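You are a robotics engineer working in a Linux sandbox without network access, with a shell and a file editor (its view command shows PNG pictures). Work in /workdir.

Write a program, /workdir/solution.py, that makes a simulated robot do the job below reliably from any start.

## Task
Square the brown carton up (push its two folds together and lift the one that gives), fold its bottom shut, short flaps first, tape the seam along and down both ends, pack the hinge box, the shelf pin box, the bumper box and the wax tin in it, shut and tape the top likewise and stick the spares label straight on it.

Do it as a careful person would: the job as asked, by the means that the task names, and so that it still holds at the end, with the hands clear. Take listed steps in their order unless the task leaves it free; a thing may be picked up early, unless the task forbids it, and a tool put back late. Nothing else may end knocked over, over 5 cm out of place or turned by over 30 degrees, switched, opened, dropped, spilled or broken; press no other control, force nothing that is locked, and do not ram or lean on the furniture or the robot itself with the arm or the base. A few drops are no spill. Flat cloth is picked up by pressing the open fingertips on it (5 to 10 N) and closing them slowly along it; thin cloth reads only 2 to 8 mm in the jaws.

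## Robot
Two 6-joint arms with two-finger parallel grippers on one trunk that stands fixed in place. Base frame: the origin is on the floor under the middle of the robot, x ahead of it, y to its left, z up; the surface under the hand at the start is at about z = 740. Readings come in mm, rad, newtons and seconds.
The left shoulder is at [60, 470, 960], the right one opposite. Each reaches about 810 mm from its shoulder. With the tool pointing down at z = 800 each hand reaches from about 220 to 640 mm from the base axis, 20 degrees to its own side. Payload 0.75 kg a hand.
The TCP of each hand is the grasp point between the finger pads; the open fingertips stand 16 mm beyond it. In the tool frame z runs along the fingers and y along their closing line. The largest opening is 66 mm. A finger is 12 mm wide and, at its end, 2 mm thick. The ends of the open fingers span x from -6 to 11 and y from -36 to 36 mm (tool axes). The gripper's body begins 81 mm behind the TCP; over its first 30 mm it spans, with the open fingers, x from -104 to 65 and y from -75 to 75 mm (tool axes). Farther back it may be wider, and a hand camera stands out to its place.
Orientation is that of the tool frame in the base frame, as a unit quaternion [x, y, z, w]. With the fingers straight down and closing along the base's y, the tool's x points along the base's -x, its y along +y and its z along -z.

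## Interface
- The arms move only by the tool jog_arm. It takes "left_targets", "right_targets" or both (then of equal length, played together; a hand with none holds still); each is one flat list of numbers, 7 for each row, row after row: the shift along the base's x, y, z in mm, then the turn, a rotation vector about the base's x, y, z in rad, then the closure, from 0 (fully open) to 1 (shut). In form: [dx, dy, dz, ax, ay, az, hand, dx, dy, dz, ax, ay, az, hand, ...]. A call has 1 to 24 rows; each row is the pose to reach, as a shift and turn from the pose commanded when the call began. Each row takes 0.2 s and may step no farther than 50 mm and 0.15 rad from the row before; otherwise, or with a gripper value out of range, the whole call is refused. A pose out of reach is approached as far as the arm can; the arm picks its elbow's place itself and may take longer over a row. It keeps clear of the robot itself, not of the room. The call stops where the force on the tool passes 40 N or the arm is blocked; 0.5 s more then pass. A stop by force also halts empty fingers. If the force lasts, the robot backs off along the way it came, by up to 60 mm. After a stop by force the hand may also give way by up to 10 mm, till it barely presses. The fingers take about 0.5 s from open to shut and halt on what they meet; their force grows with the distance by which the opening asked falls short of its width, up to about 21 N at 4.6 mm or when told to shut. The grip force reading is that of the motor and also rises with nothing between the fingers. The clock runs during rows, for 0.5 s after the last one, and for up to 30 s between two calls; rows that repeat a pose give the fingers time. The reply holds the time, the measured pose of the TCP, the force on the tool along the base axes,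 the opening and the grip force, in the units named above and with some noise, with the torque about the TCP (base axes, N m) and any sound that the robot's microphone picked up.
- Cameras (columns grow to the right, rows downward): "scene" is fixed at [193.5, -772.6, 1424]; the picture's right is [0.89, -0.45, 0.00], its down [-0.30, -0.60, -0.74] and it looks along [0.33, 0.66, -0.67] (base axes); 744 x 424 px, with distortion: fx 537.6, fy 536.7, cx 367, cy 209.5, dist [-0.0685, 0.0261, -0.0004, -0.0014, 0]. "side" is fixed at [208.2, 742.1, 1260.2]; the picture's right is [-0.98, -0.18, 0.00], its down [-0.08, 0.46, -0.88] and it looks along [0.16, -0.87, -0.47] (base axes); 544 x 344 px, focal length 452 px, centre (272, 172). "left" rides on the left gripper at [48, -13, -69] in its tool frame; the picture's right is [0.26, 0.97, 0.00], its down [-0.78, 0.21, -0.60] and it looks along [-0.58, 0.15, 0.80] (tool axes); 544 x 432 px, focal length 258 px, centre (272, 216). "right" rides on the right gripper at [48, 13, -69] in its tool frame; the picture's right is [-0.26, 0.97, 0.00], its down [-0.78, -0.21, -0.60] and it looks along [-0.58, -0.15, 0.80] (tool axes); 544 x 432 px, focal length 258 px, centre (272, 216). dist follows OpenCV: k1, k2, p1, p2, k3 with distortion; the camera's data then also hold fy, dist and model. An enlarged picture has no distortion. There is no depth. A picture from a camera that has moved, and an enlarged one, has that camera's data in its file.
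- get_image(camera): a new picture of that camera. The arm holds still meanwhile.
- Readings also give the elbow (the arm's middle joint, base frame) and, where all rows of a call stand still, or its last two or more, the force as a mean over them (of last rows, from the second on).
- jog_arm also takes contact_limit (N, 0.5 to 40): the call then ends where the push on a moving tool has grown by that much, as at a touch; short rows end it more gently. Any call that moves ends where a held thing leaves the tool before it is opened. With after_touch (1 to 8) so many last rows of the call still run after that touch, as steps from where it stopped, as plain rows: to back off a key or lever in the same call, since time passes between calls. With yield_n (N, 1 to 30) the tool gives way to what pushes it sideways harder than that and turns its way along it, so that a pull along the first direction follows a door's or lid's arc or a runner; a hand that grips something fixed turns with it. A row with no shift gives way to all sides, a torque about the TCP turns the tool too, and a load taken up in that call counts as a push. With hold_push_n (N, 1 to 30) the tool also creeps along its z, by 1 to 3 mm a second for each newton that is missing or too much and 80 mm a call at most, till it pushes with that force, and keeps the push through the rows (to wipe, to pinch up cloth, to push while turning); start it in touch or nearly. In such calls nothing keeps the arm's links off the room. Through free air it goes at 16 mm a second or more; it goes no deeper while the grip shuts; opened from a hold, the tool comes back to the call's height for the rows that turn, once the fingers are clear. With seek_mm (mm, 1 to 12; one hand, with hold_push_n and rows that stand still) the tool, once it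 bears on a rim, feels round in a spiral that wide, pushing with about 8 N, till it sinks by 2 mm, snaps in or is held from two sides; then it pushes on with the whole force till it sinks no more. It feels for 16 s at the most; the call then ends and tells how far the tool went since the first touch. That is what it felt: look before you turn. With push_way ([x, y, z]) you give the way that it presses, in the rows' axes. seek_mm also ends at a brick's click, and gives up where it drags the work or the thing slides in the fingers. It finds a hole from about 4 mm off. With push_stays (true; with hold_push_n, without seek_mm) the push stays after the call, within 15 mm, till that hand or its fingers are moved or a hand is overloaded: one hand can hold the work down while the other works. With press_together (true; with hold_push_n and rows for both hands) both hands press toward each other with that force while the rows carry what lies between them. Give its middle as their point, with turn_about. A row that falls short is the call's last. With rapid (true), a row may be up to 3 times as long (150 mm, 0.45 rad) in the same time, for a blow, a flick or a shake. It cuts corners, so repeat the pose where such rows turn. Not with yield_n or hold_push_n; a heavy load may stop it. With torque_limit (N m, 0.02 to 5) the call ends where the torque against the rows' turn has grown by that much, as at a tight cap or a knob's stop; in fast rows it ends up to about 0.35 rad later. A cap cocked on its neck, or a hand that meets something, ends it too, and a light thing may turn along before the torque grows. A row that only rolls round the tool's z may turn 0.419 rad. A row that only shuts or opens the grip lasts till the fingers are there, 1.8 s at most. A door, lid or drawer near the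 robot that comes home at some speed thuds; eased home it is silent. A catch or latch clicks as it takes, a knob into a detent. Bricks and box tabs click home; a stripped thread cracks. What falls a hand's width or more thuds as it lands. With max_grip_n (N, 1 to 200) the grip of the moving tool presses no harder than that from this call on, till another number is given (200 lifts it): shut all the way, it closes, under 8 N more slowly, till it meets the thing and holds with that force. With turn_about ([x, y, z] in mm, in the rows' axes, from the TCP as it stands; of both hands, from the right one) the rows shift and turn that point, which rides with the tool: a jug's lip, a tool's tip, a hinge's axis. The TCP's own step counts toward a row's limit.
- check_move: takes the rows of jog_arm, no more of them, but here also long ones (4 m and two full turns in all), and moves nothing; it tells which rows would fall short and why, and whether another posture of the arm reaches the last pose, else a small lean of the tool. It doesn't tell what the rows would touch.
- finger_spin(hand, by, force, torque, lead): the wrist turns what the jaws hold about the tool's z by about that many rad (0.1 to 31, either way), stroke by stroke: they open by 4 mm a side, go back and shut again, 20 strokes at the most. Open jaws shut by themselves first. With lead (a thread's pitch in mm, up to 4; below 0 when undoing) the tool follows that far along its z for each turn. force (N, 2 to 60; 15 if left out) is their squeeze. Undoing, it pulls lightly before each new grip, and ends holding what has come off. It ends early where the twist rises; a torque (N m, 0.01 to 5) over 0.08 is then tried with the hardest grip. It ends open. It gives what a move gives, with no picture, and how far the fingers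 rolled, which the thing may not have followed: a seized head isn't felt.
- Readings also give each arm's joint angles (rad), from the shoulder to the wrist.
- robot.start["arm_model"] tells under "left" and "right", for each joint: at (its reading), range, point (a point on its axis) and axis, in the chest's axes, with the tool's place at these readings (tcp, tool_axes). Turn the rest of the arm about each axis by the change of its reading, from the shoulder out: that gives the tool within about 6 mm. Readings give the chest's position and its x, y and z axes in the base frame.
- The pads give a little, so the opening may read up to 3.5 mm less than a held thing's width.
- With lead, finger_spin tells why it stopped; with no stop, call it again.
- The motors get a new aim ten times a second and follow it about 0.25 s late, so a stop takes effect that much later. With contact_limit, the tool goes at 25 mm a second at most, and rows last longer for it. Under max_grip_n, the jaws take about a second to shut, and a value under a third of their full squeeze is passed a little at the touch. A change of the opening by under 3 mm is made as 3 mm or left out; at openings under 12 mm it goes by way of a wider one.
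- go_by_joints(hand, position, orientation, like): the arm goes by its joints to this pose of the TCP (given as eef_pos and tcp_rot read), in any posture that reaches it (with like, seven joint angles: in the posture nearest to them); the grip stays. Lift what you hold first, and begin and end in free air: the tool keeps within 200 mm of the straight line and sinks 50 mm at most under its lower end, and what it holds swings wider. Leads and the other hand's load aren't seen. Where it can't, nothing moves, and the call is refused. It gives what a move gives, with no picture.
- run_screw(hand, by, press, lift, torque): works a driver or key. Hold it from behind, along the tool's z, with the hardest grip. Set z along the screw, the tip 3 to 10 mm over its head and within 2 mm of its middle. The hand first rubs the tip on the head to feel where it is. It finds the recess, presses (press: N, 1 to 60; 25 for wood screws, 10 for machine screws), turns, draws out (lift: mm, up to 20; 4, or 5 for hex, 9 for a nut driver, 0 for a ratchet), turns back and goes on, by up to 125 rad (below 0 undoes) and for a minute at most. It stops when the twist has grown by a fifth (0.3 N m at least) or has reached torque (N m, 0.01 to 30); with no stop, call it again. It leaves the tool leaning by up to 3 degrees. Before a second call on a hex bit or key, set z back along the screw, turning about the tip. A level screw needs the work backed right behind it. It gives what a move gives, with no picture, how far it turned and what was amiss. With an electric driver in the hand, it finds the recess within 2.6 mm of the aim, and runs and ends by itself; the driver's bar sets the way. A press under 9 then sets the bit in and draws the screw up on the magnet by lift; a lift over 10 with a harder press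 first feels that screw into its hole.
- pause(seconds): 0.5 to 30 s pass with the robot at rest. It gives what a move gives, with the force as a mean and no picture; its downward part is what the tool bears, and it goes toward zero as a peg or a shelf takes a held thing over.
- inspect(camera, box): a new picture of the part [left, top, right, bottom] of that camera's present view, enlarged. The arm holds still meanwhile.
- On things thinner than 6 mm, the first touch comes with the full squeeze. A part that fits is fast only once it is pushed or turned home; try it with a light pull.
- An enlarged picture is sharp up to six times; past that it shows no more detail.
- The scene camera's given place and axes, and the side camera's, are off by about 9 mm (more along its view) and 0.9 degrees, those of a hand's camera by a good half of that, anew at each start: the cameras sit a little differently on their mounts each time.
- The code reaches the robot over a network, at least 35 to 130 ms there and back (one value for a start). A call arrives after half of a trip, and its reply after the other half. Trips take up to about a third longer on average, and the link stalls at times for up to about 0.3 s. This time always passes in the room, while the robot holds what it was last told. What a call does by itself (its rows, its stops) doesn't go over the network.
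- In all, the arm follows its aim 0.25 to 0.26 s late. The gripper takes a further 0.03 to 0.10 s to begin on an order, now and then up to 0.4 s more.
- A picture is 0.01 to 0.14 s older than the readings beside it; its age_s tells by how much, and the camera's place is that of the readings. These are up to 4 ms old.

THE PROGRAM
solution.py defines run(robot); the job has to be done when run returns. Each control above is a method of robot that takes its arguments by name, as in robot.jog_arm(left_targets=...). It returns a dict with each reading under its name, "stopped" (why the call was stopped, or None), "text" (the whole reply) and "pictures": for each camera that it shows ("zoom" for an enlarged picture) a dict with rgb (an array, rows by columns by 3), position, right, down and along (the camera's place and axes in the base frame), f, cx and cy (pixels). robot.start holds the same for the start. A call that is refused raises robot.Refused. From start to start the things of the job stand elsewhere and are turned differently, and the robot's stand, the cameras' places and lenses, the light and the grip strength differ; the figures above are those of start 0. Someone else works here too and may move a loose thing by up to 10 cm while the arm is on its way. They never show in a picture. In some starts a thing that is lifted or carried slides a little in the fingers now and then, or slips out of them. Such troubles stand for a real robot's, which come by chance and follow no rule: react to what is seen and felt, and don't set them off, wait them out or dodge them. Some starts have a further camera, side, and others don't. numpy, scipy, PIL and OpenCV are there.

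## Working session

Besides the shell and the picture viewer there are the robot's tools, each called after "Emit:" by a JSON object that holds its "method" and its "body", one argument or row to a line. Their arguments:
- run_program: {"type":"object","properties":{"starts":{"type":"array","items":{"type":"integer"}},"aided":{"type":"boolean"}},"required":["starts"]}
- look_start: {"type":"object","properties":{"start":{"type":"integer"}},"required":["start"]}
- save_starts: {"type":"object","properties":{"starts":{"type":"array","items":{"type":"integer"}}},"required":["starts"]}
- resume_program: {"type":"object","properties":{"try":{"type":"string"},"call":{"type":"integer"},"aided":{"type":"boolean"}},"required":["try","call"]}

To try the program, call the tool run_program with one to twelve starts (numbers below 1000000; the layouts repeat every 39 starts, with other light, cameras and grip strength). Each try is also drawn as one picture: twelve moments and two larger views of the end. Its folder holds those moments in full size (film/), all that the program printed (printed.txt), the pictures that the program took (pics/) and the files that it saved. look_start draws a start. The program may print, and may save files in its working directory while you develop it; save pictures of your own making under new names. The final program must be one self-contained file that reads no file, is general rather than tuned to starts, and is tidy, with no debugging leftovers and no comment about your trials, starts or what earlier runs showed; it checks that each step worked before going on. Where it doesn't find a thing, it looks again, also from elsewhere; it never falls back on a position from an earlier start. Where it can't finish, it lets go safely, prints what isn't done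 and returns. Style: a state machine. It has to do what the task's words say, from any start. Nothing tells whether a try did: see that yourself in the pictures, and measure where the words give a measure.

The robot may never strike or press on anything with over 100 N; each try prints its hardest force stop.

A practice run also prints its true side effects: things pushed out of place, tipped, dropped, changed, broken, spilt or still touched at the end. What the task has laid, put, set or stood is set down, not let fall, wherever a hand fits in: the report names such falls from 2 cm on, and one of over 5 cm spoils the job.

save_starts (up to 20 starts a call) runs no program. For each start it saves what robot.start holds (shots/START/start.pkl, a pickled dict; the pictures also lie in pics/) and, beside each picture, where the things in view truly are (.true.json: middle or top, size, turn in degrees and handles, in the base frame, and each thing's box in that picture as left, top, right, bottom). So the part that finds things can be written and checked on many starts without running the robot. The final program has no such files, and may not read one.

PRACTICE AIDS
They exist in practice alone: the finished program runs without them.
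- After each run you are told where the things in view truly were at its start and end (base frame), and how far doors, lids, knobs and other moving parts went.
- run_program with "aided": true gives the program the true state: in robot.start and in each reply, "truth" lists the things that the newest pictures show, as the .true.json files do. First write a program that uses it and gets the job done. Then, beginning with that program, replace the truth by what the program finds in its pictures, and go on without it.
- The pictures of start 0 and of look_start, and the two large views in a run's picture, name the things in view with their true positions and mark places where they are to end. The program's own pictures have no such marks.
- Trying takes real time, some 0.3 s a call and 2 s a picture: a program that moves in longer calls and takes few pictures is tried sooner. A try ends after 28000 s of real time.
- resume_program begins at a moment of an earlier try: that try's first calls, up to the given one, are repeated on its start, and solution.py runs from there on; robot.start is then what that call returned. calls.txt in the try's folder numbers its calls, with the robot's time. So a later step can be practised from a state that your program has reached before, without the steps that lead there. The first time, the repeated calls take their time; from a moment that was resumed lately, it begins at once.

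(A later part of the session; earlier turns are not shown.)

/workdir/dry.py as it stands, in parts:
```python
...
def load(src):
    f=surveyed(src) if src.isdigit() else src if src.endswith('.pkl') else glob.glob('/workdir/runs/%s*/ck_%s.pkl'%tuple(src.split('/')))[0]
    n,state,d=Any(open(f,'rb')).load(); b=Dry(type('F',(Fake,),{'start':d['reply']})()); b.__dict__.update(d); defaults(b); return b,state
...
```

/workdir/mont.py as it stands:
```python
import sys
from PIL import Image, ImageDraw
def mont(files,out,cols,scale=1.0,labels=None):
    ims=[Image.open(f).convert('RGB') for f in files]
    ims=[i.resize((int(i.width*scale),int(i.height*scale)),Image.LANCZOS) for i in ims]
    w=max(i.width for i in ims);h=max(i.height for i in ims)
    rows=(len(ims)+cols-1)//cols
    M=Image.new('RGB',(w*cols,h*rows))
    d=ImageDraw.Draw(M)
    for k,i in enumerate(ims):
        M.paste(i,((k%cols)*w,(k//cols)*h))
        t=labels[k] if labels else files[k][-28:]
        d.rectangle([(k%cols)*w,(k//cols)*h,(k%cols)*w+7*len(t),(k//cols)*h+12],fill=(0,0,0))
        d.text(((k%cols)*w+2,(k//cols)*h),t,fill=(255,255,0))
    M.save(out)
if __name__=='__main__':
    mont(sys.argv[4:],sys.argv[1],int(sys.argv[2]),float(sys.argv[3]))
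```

```bash
cd /workdir && for n in 063 067; do echo "#### $n"; sed -n '/^def run/,$p' runs/${n}_start0/solution.py; echo "--- printed"; cut -c1-220 runs/${n}_start0/printed.txt | tail -32; done; echo; sed -n '/^import pickle/,/^def run/p' runs/080_start0/solution.py | grep -n -A14 -E '^def (gunR|gunpose|gunhold|gp|toolR)|^ROLLER|^FL' | head -70
```

```text
#### 063
def run(robot):
    b=Dev(robot,(0,.85)); A=b.arms[Rt]
    c=V(357,-111,928.5); Y=rz(0)
    G=rz(10); H=V(474,-529,769)+G@V(-52,-17,0); T=G@FL
    A.grip=0
    b.move({Rt:[(b.pose(Rt)[0]+V(0,-60,30),b.pose(Rt)[1])]})
    b.sweep({Rt:A.solutions(H+V(0,0,180),T)[0]}); print(A.q)
    b.place({Rt:(H+V(0,0,60),T)}); b.place({Rt:(H+V(0,0,-3),T)})
    b.grip({Rt:1}); b.pr('grip',[Rt],b.opening(Rt)); A.load=V(0,0,3)
    b.pic(Rt); b.pic(L)
    b.move({Rt:[(H+G@V(20,0,120),T),(H+G@V(20,0,240),T)]},step=20)
    P=V(400,-480,1120)
    b.move({Rt:[(P,T)]}); print(gunhold(b)[0::2]); b.pic(Rt)
    b.move({Rt:[(P,rz(a)@FL) for a in (70,130,180)]}); Hd=gunhold(b); print(Hd[0::2])
    if DRY: Hd=(V(33,-18,58),FL.T@ry(60),60)
    b.place({Rt:gunpose(Hd,c+V(0,-150,40),gunR(-10))}); print(gunhold(b)[0::2],A.q)
    b.pic(Rt); b.pic(L); b.pic('scene')
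--- printed
[-0.3  0.1  1.8  0.1  1.2  2.7]
grip r[425, -554, 764] F[-2, 0, 2] C[270, -114, 876] y-90 t90 bBf=90 btf=3 fBf=90 lBf=90 lw=92 rBf=97 21.9
(array([ 45.6, -16.8,  43.7]), np.float64(49.25))
(array([ 58.7, -17.8,  44.3]), np.float64(49.75))
(array([ 56.9, -18.4,  39.9]), np.float64(49.5)) [ 0.5 -0.5  1.8 -0.2  1.1  0.6]
#### 067
def run(robot):
    b=Dev(robot,(0,1)); A=b.arms[Rt]; A.load=V(0,0,3); b.rebase(A)
    c=V(357,-111,928.5); Y=rz(0)
    H=gunhold(b) if not DRY else (V(57,-18,40),FL.T@ry(49.5),49.5)
    def tip(h,x,y,z):
        R=lean(Y@V(0,SIDE[h],0),55); return c+Y@V(x,y,z)-R@V(10,0,16),R
    def at(y,z,th=0): return gunpose(H,c+Y@V(0,y,z),Y@gunR(th))
    def pr(t): DRY or print(t,(Y.T@(roller(b,H)-c)).round(),b.force(Rt).round(),b.opening(Rt),gunhold(b)[0].round(),b.force(L).round(),b.pose(L)[0].round(),b.state()[:16])
    def rip(): return 'heard: rip' in b.reply.get('text','')
    b.move({L:[tip(L,0,50,0)]},step=10,forces={L:V(0,0,-4)}); b.move({L:[tip(L,0,50,0)]},forces={L:V(0,-3,-25)}); pr('anchor')
    th=-78
    b.move({Rt:[at(-190,20,-45),at(-170,-62,th)]},step=20); b.place({Rt:at(-145,-62,th)}); pr('pre')
    b.move({Rt:[at(-145,-54,th)]},step=4); pr('base')
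    for F in (4,6,8,10,12):
        b.move({Rt:[at(-134,-58,th),at(-134,-46,th)]},step=4,forces={Rt:V(0,F,0)}); pr(F)
        if rip(): break
    for z in (-30,-10): b.move({Rt:[at(-134,z,th)]},step=6,forces={Rt:V(0,F,0)}); pr(z)
    b.move({Rt:[at(-150,-5,th),at(-140,28,-45),at(-112,28,-15)]},step=15); pr('over')
    for F in (1,2,3,4,5,6):
        b.move({Rt:[at(-116,9,-15),at(-106,9,-15)]},step=4,forces={Rt:V(0,0,-F)}); pr(F)
        if rip(): break
    b.move({Rt:[at(20,9,-15)]},step=8,forces={Rt:V(0,0,-6)}); pr('run')
    b.move({Rt:[at(20,40,-15),at(-20,140,-15)]},step=20); pr('up')
    b.move({Rt:[at(-200,100,-15)]}); b.move({L:[tip(L,0,100,70)]}); pr('off')
    # put back
    G=rz(10); O=V(474,-529,769); NOSE=V(153.5,-50.5,-29)
    def home(pitch,lift=0):
        Rg=G@ry(pitch); R=Rg@H[1].T; return O+G@NOSE+V(0,0,lift)-R@(H[0]+H[1]@NOSE),R
    P=V(400,-480,1120)
    b.move({Rt:[(P,rz(a)@FL) for a in (180,130,70,10)]})
    g=lambda: DRY or print(b.truth['red tape gun']['centre'],b.truth['red tape gun']['yaw'],b.truth['red tape gun']['tilt'],b.force(Rt).round(),b.pose(Rt)[0].round())
    b.move({Rt:[home(H[2],60),home(H[2],0)]},step=20); g()
    T=G@FL; grip=O+G@V(-52,-17,-3); N=O+G@NOSE
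    for k in (.75,.5,.25,0):
        b.move({Rt:[(N+G@ry(H[2]*k)@G.T@(grip-N),T)]},step=20,free=False); g()
    A.load=ZERO; b.grip({Rt:0}); g(); b.move({Rt:[(grip+V(0,0,150),T)]}); g()
    b.pic('scene')
--- printed
anchor [  -1. -151.   43.] [5. 3. 0.] 21.9 [ 58. -18.  39.] [-4.  5. 23.] [352. -58. 946.] C[270, -114, 876
pre [   0. -145.  -63.] [  1.  -1. -10.] 21.9 [ 57. -18.  38.] [-2.  3. 23.] [351. -58. 946.] C[270, -114, 876
base [  -2. -145.  -52.] [ 1. -1. -9.] 21.9 [ 57. -18.  39.] [-1.  3. 23.] [351. -58. 946.] C[270, -114, 876
    heard: rip
4 [  -1. -134.  -46.] [  2.  -6. -10.] 21.9 [ 57. -18.  37.] [-2.  3. 23.] [351. -58. 946.] C[268, -114, 876
    heard: rip
-30 [  -2. -134.  -31.] [  2.  -6. -10.] 21.9 [ 57. -20.  38.] [-2.  3. 22.] [351. -58. 946.] C[268, -114, 876
    heard: rip
-10 [  -1. -134.  -12.] [ 1. -5. -8.] 21.9 [ 58. -19.  37.] [-2.  4. 22.] [352. -59. 946.] C[267, -114, 876
over [   1. -114.   26.] [-4. -2. -9.] 21.9 [ 57. -19.  38.] [-1.  3. 22.] [350. -59. 946.] C[267, -114, 876
    heard: rip
1 [   3. -104.   10.] [-2. -3. -1.] 21.9 [ 57. -19.  37.] [-2.  2. 22.] [350. -59. 946.] C[267, -114, 876
    heard: rip, rip, rip
run [10. 10.  9.] [-2. -7.  3.] 21.9 [ 59. -19.  34.] [-1.  3. 23.] [350. -59. 946.] C[267, -114, 876
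    heard: snap
up [ -2. -19. 133.] [-4. -2. -9.] 21.9 [ 59. -18.  33.] [-2.  1. 23.] [351. -60. 947.] C[266, -114, 876
off [   1. -202.  104.] [ 4.  2. -0.] 21.9 [ 61. -19.  34.] [ 5. -5. -1.] [354.   1. 996.] C[266, -114, 876
[537.0, -520.0, 873.0] 9.0 49 [ 1. -0. -2.] [ 495. -544.  915.]
[531.0, -520.0, 854.0] 9.0 39 [-1.  0.  2.] [ 484. -544.  888.]
[507.0, -523.0, 830.0] 9.0 26 [ 7. -1. -3.] [ 457. -549.  852.]
[490.0, -525.0, 804.0] 9.0 14 [ 1. -0.  1.] [ 439. -551.  815.]
[479.0, -527.0, 772.0] 9.0 2 [2. 1. 0.] [ 429. -554.  769.]
[478.0, -529.0, 769.0] 9.0 0 [-1.  0.  1.] [ 427. -554.  768.]
[478.0, -529.0, 769.0] 9.0 0 [ 0. -1. -4.] [ 428. -557.  919.]

41:def gunR(th,yaw=0): return rz(yaw)@rx(-th)@np.column_stack([-EZ,-EY,-EX])
42:ROLLER=V(141.5,-50.5,0)
43-def gunstate(b):
44-    t=b.truth.get('red tape gun')
45-    if t is None or 'red tape gun' not in b.fresh: return 'gun?'
46-    p,R=b.pose(Rt); d=R.T@(V(*t['centre'])-p)
47-    return 'gun%s y%.0f t%.0f in tool %s piv %.1f'%(t['centre'],t['yaw'],t['tilt'],d.round(),np.degrees(np.arctan2(d[2],-d[0])))
48:FL=rz(180)@DOWN
49:def gunhold(b):
50-    "gun frame in the tool frame, from the truth"
51-    t=b.truth['red tape gun']; p,R=b.pose(Rt); F=FL.T
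52-    d=R.T@(V(*t['centre'])-p); g=np.degrees(np.arctan2(d[2],d[0]))
53-    best=min(np.arange(-60,120,.25),key=lambda a:abs(np.degrees(np.arccos((R@F@ry(a))[2,2]))-t['tilt'])+.2*abs(a-g))
54-    return d,F@ry(best),best
55:def gunpose(hold,roller,Rg):
56-    d,M=hold[:2]; R=Rg@M.T
57-    return roller-R@(d+M@ROLLER),R
58-def roller(b,hold):
59-    p,R=b.pose(Rt); return p+R@(hold[0]+hold[1]@ROLLER)
60-SEQ={'left': [[0.75, 0.19, 1.22, 0.4, 1.49, 0.61], [-0.1, 0.23, 2.28, 1.41, 1.31, -0.13], [0.34, 0.32, 1.9, 1.64, 0.67, 1.56], [1.36, -0.31, 2.4, -0.98, 0.89, 0.16], [1.35, 0.79, 0.96, -0.97, 0.92, 2.54], [1.0, 0.91, 0.7, -0.27, 0.77, 1.64], [1.32, 0.79, 0.99, -0.76, 1.37, 0.74], [0.8, 0.68, 0.88, -0.1, 1.52, -0.93], [1.6, 0.86, 0.84, -1.1, 1.68, -2.26], [0.53, 0.13, 1.25, 0.3, 1.77, 0.52]], 'right': [[0.34, -0.04, 1.48, 0.4, 1.7, 0.28], [-0.42, 0.42, 1.91, 1.5, 1.22, 1.64], [0.16, -0.16, 2.52, 1.86, 0.82, 0.3], [0.66, -0.15, 2.5, 1.8, 0.48, -0.72], [0.64, 0.06, 2.13, 0.64, 0.36, -1.66], [1.14, 0.82, 0.76, -0.55, 1.58, 0.76], [1.31, 0.86, 0.92, -1.05, 1.89, -0.25], [1.28, 0.84, 0.9, -1.21, 1.63, -2.04], [1.03, 0.83, 0.79, -0.67, 1.3, -2.56], [-0.06, -0.06, 1.47, 0.05, 1.88, -0.06]]}
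61-
62-def run(robot):
```

```bash
cd /workdir && for n in 074 076 078 079; do echo "#### $n"; sed -n '/^def run/,$p' runs/${n}_start0/solution.py; echo "--- printed"; cut -c1-200 runs/${n}_start0/printed.txt | tail -16; done
```

```text
#### 074
def run(robot):
    b=Dev(robot,(0,0))
    c=V(353,-111,928.5); S=V(370,-130,928.5)
    RR={L:lean(rz(-4)@EY,50),Rt:lean(rz(8)@-EY,50)}
    def push(h,c,a,half,d,out=0,up=0):
        M=rz(a); s=SIDE[h]; R=RR[h]
        return c+M@V(-s*(half+out+np.interp(a,[-45,0],[0,8])),s*d,-22+up)-R@V(-3,0,16),R
    for h in HANDS: b.arms[h].grip=1
    for half,d in ((89,90),(124,60)):
        if half<100:
            G={}
            for h in HANDS:
                m,Q=b.arms[h].plan([push(h,c,-a,124,60) for a in range(0,91,10)]); print(m,Q[0],Q[-1])
                G[h]=b.arms[h].track([push(h,c,0,half,d,20,90)],Q[0])[0]
            b.sweep(G)
        else:
            b.move({h:[(b.pose(h)[0]+V(0,0,60),RR[h]),push(h,c,0,half,d,20,60)] for h in HANDS})
        b.place({h:push(h,c,0,half,d,18) for h in HANDS})
        b.move({h:[push(h,c+(S-c)*a/90,-a,half,d) for a in range(0,91,10)] for h in HANDS},step=12); b.pr('pushed'); print(b.walls()[0])
        c=S
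        b.move({h:[push(h,c,-90,half,d,20)] for h in HANDS},step=10); b.pr('back')
    b.move({h:[(b.pose(h)[0]+V(0,SIDE[h]*30,90),b.pose(h)[1])] for h in HANDS})
    b.pic('scene'); c,Y=b.walls(); print(c,heading(Y[:,0]))
    # roll
    def grasp(h,c,phi,out):
        M=Y@ry(phi); back=V(0,SIDE[h],0); R=M@ry(-45)@lean(back,60)
        return c+M@(back*(124+out))-R@V(2,0,16),R
    G={}
    for h in HANDS:
        m,Q=b.arms[h].plan([grasp(h,c,a,0) for a in range(0,91,10)]); print(h,round(m,2),Q[0],Q[-1]); b.arms[h].grip=0
        p,R=grasp(h,c,0,30); G[h]=b.arms[h].track([(p+V(0,0,90),R)],Q[0])[0]
    b.sweep(G); b.place({h:grasp(h,c,0,15) for h in HANDS})
    F=lambda f,up=0:{h:[Y@V(0,-SIDE[h]*k,up) for k in f] for h in HANDS}
    b.move({h:[grasp(h,c,0,0)]*4 for h in HANDS},step=6,forces=F([0,0,3,6,9])); b.pr('in')
    E=V(440,-150,0)
    def centre(phi,lift):
        k=phi/90; t=np.radians(phi); p=c+(E-c)*k; p[2]=740+89*np.sin(t)+136*np.cos(t)+lift; return p
    for phis in ((0,10,20),(30,45),(60,75),(90,)):
        b.move({h:[grasp(h,centre(a,12),a,0) for a in phis] for h in HANDS},step=15,forces=F([9]*(len(phis)+1),.6)); b.pr(phis[-1])
    b.move({h:[grasp(h,centre(90,-2),90,0)] for h in HANDS},step=6,forces=F([9,9])); b.pr('down')
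    b.move({h:[grasp(h,centre(90,-2),90,o) for o in (0,0,0,0,3,8,25)] for h in HANDS},step=6,forces=F([9,6.5,4,2,0,0,0,0])); b.pr('out')
    b.move({h:[(b.pose(h)[0]+V(0,SIDE[h]*30,120),b.pose(h)[1])] for h in HANDS})
    b.pic('scene'); print(b.walls())
--- printed
pushed l[432, 10, 915] F[-6, 5, 1] r[312, -268, 911] F[6, -1, -2] C[445, -129, 876] y89 t90 bBf=90 fBf=90 lBf=91 lw=92 rBf=97 
[ 358.5 -130.   876. ]
back l[431, 28, 911] F[6, -6, -2] r[312, -288, 915] F[4, 1, -2] C[445, -129, 876] y89 t90 bBf=90 fBf=90 lBf=91 lw=92 rBf=97 
[ 358.5 -130.   876. ] -1.173929544392621
left 0.47 [ 0.9  0.5  2.1 -0.4 -0.7 -0.6] [ 0.6  0.7  1.5 -1.7 -1.2  1.7]
right 0.39 [ 0.1  0.2  2.6 -1.1 -1.  -0.6] [ 0.1  0.5  2.  -2.  -1.4  1.5]
in l[356, 9, 883] F[-1, 14, 4] r[351, -268, 883] F[-2, -14, 1] C[446, -133, 876] y86 t90 bBf=90 fBf=90 lBf=91 lw=92 
20 l[374, 5, 915] F[-3, 13, -1] r[368, -271, 918] F[-1, -11, -4] C[449, -137, 876] y86 t90 bBf=90 fBf=90 lBf=91 lw=92 
45 l[404, 0, 921] F[-6, 18, 1] r[399, -277, 929] F[-5, -12, 8] C[465, -140, 876] y87 t88 bBf=90 fBf=90 ftf=8 lBf=91 lw=92 
75 l[435, -7, 884] F[-8, 17, 2] r[429, -285, 882] F[-6, -11, 2] C[466, -148, 876] y86 t90 bBf=90 fBf=90 lBf=91 lw=92 
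90 l[451, -11, 851] F[-8, 18, 3] r[442, -288, 849] F[-4, -13, 3] C[465, -152, 876] y86 t90 bBf=90 fBf=90 lBf=91 lw=92 
down l[454, -11, 842] F[2, 12, 2] r[441, -288, 835] F[-5, -13, 3] C[465, -153, 876] y85 t90 bBf=90 fBf=90 lBf=91 lw=92 
out l[450, 11, 833] F[9, -7, -6] r[446, -313, 837] F[-2, 1, 2] C[466, -154, 876] y85 t90 bBf=90 fBf=90 lBf=91 lw=92 
(array([ 379. , -149.5,  876. ]), array([[ 1. ,  0.1,  0. ],
       [-0.1,  1. ,  0. ],
       [ 0. ,  0. ,  1. ]]))
#### 076
def run(robot):
    b=Dev(robot,(0,0))
    c=V(353,-111,876); Y=rz(0); E=V(385,-130,0)
    F=lambda f,up=0:{h:[Y@V(0,-SIDE[h]*k,up) for k in f] for h in HANDS}
    def height(phi):
        t=np.radians(phi); return 740+89*np.sin(t)+(136 if phi<90 else -52.5)*np.cos(t)
    for p0,mid,off in ((0,45,V(-30,0,0)),(90,170,V(-20,0,-27))):
        def grasp(h,c,phi,out):
            M=Y@ry(phi); back=V(0,SIDE[h],0); R=M@ry(-mid)@lean(back,76)
            return c+M@(off+back*(124+out))-R@V(-6,0,16),R
        def centre(phi,lift):
            p=c+(E-c)*(phi-p0)/90; p[2]=height(phi)+lift; return p
        G={}
        for h in HANDS:
            m,Q=b.arms[h].plan([grasp(h,centre(a,0),a,0) for a in range(p0,p0+91,10)]); print(h,round(m,2),Q[0],Q[-1])
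            p,R=grasp(h,c,p0,30); G[h]=b.arms[h].track([(p+V(0,0,60),R)],Q[0])[0]
        if p0==0: b.sweep(G)
        b.place({h:grasp(h,c,p0,14) for h in HANDS})
        b.move({h:[grasp(h,c,p0,0)]*4 for h in HANDS},step=6,forces=F([0,0,3,6,9])); b.pr('in')
        A=range(p0,p0+91,10)
        b.move({h:[grasp(h,centre(a,14),a,0) for a in A] for h in HANDS},step=15,forces=F([9]*(len(A)+1),.6)); b.pr(A[-1])
        a=p0+90
        b.move({h:[grasp(h,centre(a,-2),a,0)] for h in HANDS},step=6,forces=F([9,9])); b.pr('down')
        b.move({h:[grasp(h,centre(a,-2),a,o) for o in (0,0,0,0,3,8,22)] for h in HANDS},step=6,forces=F([9,6.5,4,2,0,0,0,0])); b.pr('out')
        c=centre(a,0); print(c,b.walls()[0])
    b.pic('scene'); b.pic('side')
    b.move({h:[(b.pose(h)[0]+V(0,SIDE[h]*30,120),b.pose(h)[1])] for h in HANDS})
    print(b.walls())
--- printed
right 0.37 [ 0.1  0.4  2.5 -1.3 -1.3 -0.6] [-0.   0.7  2.1 -1.7 -1.5  1.2]
in l[324, 29, 874] F[-2, 12, 3] r[323, -251, 875] F[-3, -11, 5] C[267, -112, 876] y-91 t90 bBf=90 fBf=90 ftf=2 lBf=92 lw=92 rBf=97 
90 l[380, 12, 869] F[-5, 13, 1] r[380, -268, 873] F[-6, -9, 3] C[379, -130, 923] y-91 t179 bBf=90 fBf=90 lBf=92 lw=92 rBf=96 
down l[383, 12, 860] F[-6, 17, 9] r[382, -269, 861] F[-5, -12, 8] C[381, -131, 915] y-91 t180 bBf=90 fBf=90 lBf=92 lw=92 rBf=96 
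out l[380, 31, 853] F[5, -3, -4] r[385, -293, 857] F[-4, 1, 3] C[382, -133, 915] y-92 t180 bBf=90 fBf=90 lBf=92 lw=92 rBf=96 
[ 385. -130.  829.] [ 382.5 -130.   828.5]
left 0.36 [ 0.8  0.8  2.  -0.5 -1.2 -1.3] [ 0.6  0.9  1.7 -1.1 -1.1  0.7]
right 0.34 [-0.   0.7  2.4 -1.3 -1.5 -1.3] [-0.   0.7  2.  -1.6 -1.3  0.6]
in l[367, 15, 852] F[-3, 16, 21] r[356, -266, 847] F[1, -7, 1] C[381, -129, 916] y-92 t180 bBf=90 fBf=90 lBf=91 lw=92 rBf=96 
180 l[401, 16, 818] F[-6, 11, 5] r[402, -265, 832] F[-4, -6, 3] C[465, -128, 804] y-89 t92 bBf=90 fBf=90 lBf=91 lw=92 rBf=95 
down l[412, 16, 819] F[-3, 13, 17] r[404, -266, 816] F[-2, -5, 4] C[471, -128, 795] y-91 t90 bBf=90 fBf=90 lBf=91 lw=92 rBf=94 
out l[408, 39, 805] F[4, -5, 0] r[406, -293, 815] F[-1, 1, 0] C[473, -130, 792] y-92 t90 bBf=90 fBf=90 lBf=91 lw=92 rBf=94 
[ 385.  -130.   792.5] [ 386.  -123.5  792. ]
(array([ 386. , -123.5,  792. ]), array([[ 1.,  0.,  0.],
       [-0.,  1.,  0.],
       [ 0.,  0.,  1.]]))
#### 078
def run(robot):
    b=Dev(robot,(0,0)); A=b.arms[L]
    E=V(548,142,815)
    def at(p,beta,az=180,flip=1):
        back=rz(az)@EX; R=lean(back,beta)@rz(90*flip); return p-R@V(2,0,16),R
    def pr(t): b.pr(t,[L],[b.opening(L),b.truth.get('spares label')])
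    A.grip=.55
    b.place({L:at(E+V(-25,0,6),72)}); b.place({L:at(E+V(13,0,-1),72)},within=1.5); pr('in')
    b.grip({L:1}); pr('grip'); b.zoom('side',[30,150,220,290])
    b.move({L:[at(E+V(0,0,25),72)]},step=6); pr('up'); b.zoom('side',[30,150,220,290])
    b.move({L:[at(E+V(-20,0,70),72)]},step=10); pr('up'); 
    b.move({L:[at(E+V(-50,0,170),72)]},step=20); pr('up'); b.pic('side'); b.pic(L)
--- printed
in l[546, 140, 818] F[2, -3, -2] C[266, -114, 876] y-90 t90 lBf=92 lw=92 [29.6, {'name': 'spares label', 'centre': [605.0, 142.0, 815.0], 'size': [76.0, 114.0, 0.0], 'yaw': -90.0, 'tilt': 0, 'foot_top
grip l[547, 140, 824] F[-4, 0, 5] C[266, -114, 876] y-90 t90 lBf=92 lw=92 [1.1, {'name': 'spares label', 'centre': [605.0, 142.0, 819.0], 'size': [76.0, 114.0, 0.0], 'yaw': -90.0, 'tilt': 0, 'foot_top
up l[533, 142, 841] F[3, -4, -5] C[266, -114, 876] y-90 t90 bBf=90 lBf=92 lw=92 [0.2, {'name': 'spares label', 'centre': [590.0, 144.0, 828.0], 'size': [76.0, 114.0, 0.0], 'yaw': -90.0, 'tilt': 13, 'f
up l[513, 139, 890] F[5, -4, -4] C[266, -114, 876] y-90 t90 bBf=90 lBf=92 lw=92 [0.2, {'name': 'spares label', 'centre': [564.0, 141.0, 861.0], 'size': [76.0, 114.0, 0.0], 'yaw': -90.0, 'tilt': 33, 'f
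up l[483, 140, 991] F[2, -1, -4] C[266, -114, 876] y-90 t90 bBf=90 fBf=90 lBf=92 lw=92 [0.2, {'name': 'spares label', 'centre': [533.0, 142.0, 961.0], 'size': [76.0, 114.0, 0.0], 'yaw': -90.0, 'tilt':
#### 079
def run(robot):
    b=Dev(robot,(1,0)); A=b.arms[L]
    c=V(353,-111,928.5); T=c+V(-43,0,0)
    def at(p,beta,az=90,flip=1):
        back=rz(az)@EX; R=lean(back,beta)@rz(90*flip); return p-R@V(2,0,16),R
    def pr(t):
        l=b.truth.get('spares label'); b.pr(t,HANDS,[b.opening(L),l['centre'],l['yaw'],l['tilt'],l['foot_top_z']])
    def arc(a): t=np.radians(a); return at(T+V(0,-57+101*np.cos(t),101*np.sin(t)+3),70)
    m,Q=A.plan([arc(36),arc(0)]); print(m,Q)
    RR=lean(-EY,30)
    tip=lambda x,y,z:(T+V(x,y,z)-RR@V(10,0,16),RR)
    b.arms[Rt].grip=.5
    b.sweep({Rt:b.arms[Rt].plan([tip(0,-130,80)])[1][0]})
    b.move({L:[(V(450,100,1060),b.pose(L)[1])]}); b.sweep({L:A.track([(arc(36)[0]+V(0,0,70),arc(36)[1])],Q[0])[0]}); b.place({L:(arc(36)[0]+V(0,0,15),arc(36)[1])}); pr('above')
    b.move({L:[arc(36),arc(25)]},step=6); pr(25)
    b.move({L:[arc(12),arc(0)]},step=6); pr(0); b.zoom('scene',[180,100,400,240])
    b.place({Rt:tip(0,-40,15)})
    b.move({Rt:[tip(0,-40,0),tip(0,-35,0)]},step=5,forces={Rt:[ZERO,V(0,0,-3),V(0,0,-6)]}); pr('press')
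    b.move({Rt:[tip(0,5,0)]},step=8,forces={Rt:V(0,0,-6)}); pr('wipe')
    b.grip({L:.8}); pr('open'); b.zoom('scene',[180,100,400,240])
    p,R=arc(0); b.move({L:[(p+V(0,30,3),R)]},step=6); pr('out'); b.zoom('scene',[180,100,400,240])
    b.move({L:[(p+V(0,120,80),R)]}); pr('away')
    b.move({Rt:[tip(0,52,0)]},step=8,forces={Rt:V(0,0,-6)}); pr('wipe')
    b.move({Rt:[tip(0,52,30),tip(0,-200,100)]}); pr('end'); b.zoom('scene',[180,100,400,240]); b.pic('side')
--- printed
0.4978900842140931 [[ 0.9  0.4  1.7 -1.3 -0.6 -0.5]
 [ 0.9  0.5  1.8 -1.1 -0.7 -0.8]]
above l[309, -72, 1011] F[1, -1, 3] r[308, -241, 1029] F[3, 1, 0] C[266, -114, 876] y-90 t90 bBf=90 fBf=90 ftf=2 lBf=92 lw=92 rBf=97 [0.2, [310.0, -125.0, 980.0], 179.0, 32, [951.0, 1008.0]]
25 l[305, -62, 979] F[1, -1, 2] r[308, -241, 1030] F[4, 2, 0] C[266, -114, 876] y-90 t90 bBf=90 fBf=90 ftf=2 lBf=92 lw=92 rBf=97 [0.2, [306.0, -118.0, 953.0], 179.0, 27, [929.0, 977.0]]
0 l[310, -53, 944] F[0, 0, 6] r[307, -241, 1029] F[2, 1, 0] C[266, -114, 876] y-90 t90 bBf=90 fBf=90 lBf=92 lw=92 rBf=97 [0.2, [310.0, -113.0, 935.0], 180.0, 1, [929.0, 942.0]]
press l[312, -52, 944] F[1, 1, 5] r[312, -150, 949] F[-4, -8, 9] C[269, -113, 876] y-90 t90 bBf=90 fBf=90 lBf=92 lw=92 rBf=97 [0.2, [313.0, -112.0, 935.0], 180.0, 0, [928.0, 941.0]]
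wipe l[317, -49, 943] F[-2, 2, 5] r[319, -113, 949] F[-2, -9, 8] C[273, -111, 876] y-89 t90 bBf=90 fBf=90 ftf=-2 lBf=92 lw=92 rBf=97 [0.2, [317.0, -110.0, 935.0], -180.0, 0, [928.0, 941.0]]
open l[315, -51, 947] F[0, 4, 9] r[318, -113, 948] F[-1, -7, 7] C[273, -111, 876] y-89 t90 bBf=90 fBf=90 ftf=-2 lBf=92 lw=92 rBf=97 [11.4, [317.0, -109.0, 934.0], -180.0, 0, [928.0, 939.0]]
out l[303, -28, 947] F[2, -7, 5] r[311, -104, 949] F[-2, -2, 4] C[265, -105, 877] y-88 t90 bBf=90 fBf=90 ftf=4 lBf=92 lw=92 rBf=97 [11.6, [309.0, -101.0, 930.0], -178.0, 1, [929.0, 930.0]]
away l[313, 76, 1004] F[4, -5, -2] r[310, -105, 948] F[-2, -3, 4] C[265, -104, 876] y-88 t90 bBf=90 fBf=90 ftf=4 lBf=92 lw=92 rBf=97 [13.1, [309.0, -101.0, 929.0], -178.0, 0, [928.0, 930.0]]
wipe l[313, 76, 1004] F[4, -3, -3] r[311, -62, 948] F[-4, -8, 6] C[266, -60, 876] y-92 t90 bBf=90 fBf=90 lBf=92 lw=92 rBf=97 [13.1, [310.0, -60.0, 929.0], 177.0, 0, [928.0, 931.0]]
end l[312, 76, 1003] F[3, -4, -2] r[309, -310, 1046] F[4, 2, 1] C[266, -60, 876] y-92 t90 bBf=90 fBf=90 lBf=92 lw=92 rBf=97 [13.1, [310.0, -60.0, 929.0], 177.0, 0, [928.0, 931.0]]
```

View /workdir/runs/067_start0/film.png

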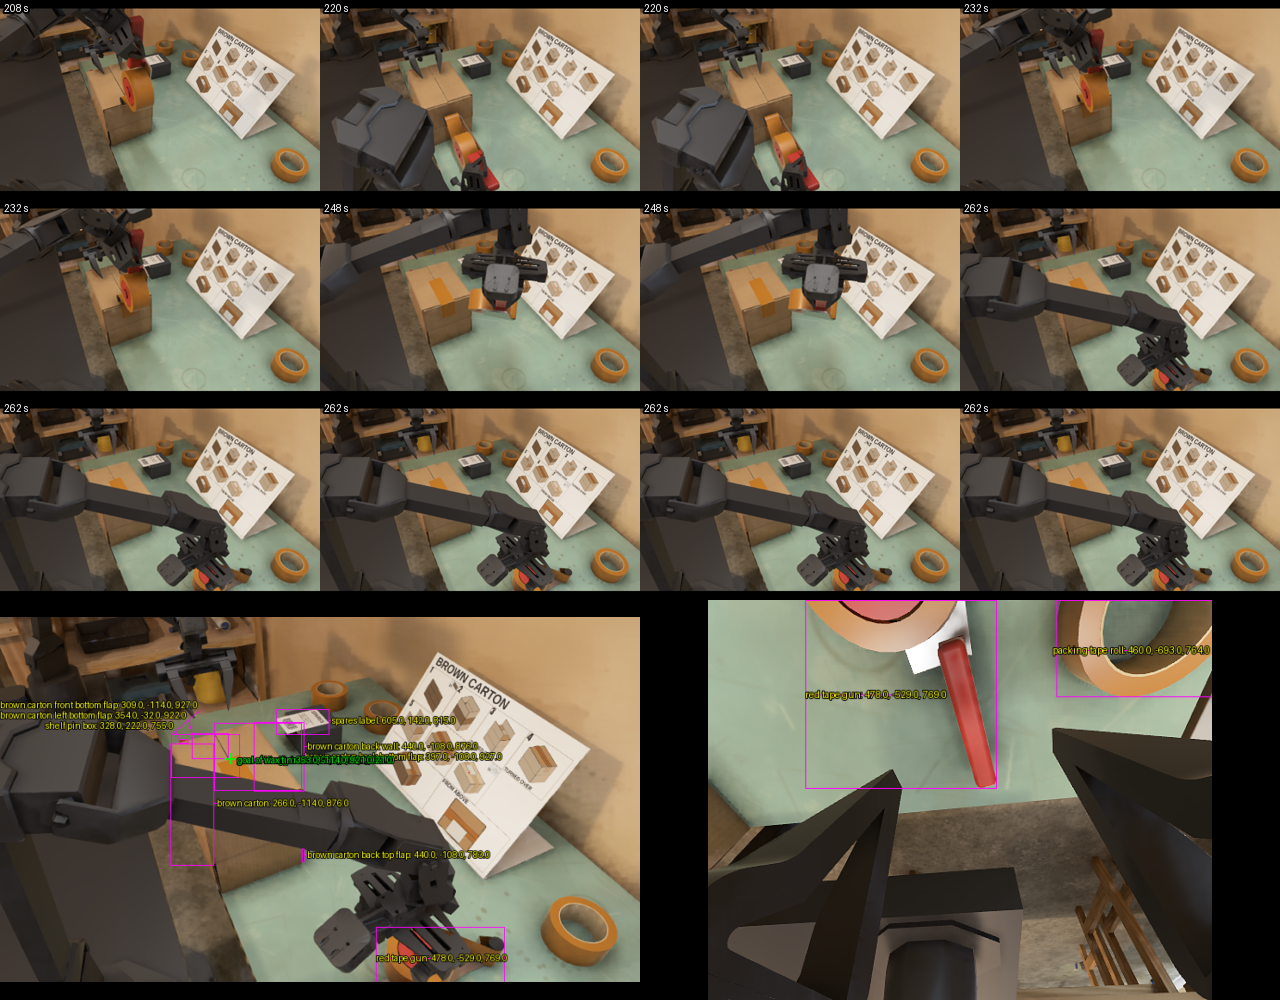

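```bash
cd /workdir && ls runs/063_start0/pics/*.png; python3 mont.py v/a.png 3 1 $(ls runs/063_start0/pics/*.png | grep -v '/000_'); for s in 0 1 7 9 17 31; do python3 - $s <<'E'
import pickle,sys
D,T,S=pickle.load(open(f'/workdir/runs/080_start{sys.argv[1]}/cal.pkl','rb'))
print(sys.argv[1],[(t['name'],t['centre'][:2],t['yaw']) for t in T if 'carton' not in t['name'] and t['name'] not in('hinge box','wax tin','shelf pin box','bumper box')])
E
done
```

```text
runs/063_start0/pics/146_right.png
runs/063_start0/pics/147_left.png
runs/063_start0/pics/150_right.png
runs/063_start0/pics/156_right.png
runs/063_start0/pics/157_left.png
runs/063_start0/pics/158_scene.png
0 [('spares label', [605.0, 142.0], -90.0), ('red tape gun', [474.0, -529.0], 10.0), ('packing tape roll', [460.0, -693.0], 90.0), ('label feeder', [631.0, 142.0], -90.0), ('marker pen', [640.0, -697.0], -20.0)]
1 [('spares label', [505.0, 42.0], -90.0), ('red tape gun', [374.0, -629.0], 10.0), ('label feeder', [531.0, 42.0], -90.0), ('packing tape roll', [670.0, 212.0], 90.0), ('leaflet', [729.0, -308.0], -90.0)]
7 [('spares label', [638.0, 155.0], -91.0), ('label feeder', [664.0, 155.0], -91.0), ('red tape gun', [509.0, -484.0], 25.0), ('packing tape roll', [460.0, -693.0], 90.0), ('marker pen', [640.0, -697.0], -20.0), ('leaflet', [816.0, -189.0], -85.0)]
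9 [('spares label', [579.0, 198.0], -79.0), ('red tape gun', [466.0, -425.0], 18.0), ('packing tape roll', [410.0, -643.0], 90.0), ('label feeder', [604.0, 203.0], -79.0), ('marker pen', [591.0, -647.0], -20.0)]
17 [('spares label', [609.0, 106.0], -63.0), ('label feeder', [632.0, 118.0], -63.0), ('red tape gun', [455.0, -507.0], -2.0), ('packing tape roll', [410.0, -693.0], 90.0), ('leaflet', [732.0, -198.0], -87.0), ('marker pen', [590.0, -697.0], -20.0)]
31 [('spares label', [575.0, 12.0], -107.0), ('red tape gun', [451.0, -581.0], -5.0), ('label feeder', [600.0, 4.0], -107.0), ('packing tape roll', [800.0, -8.0], 90.0), ('leaflet', [776.0, -355.0], -95.0)]
```

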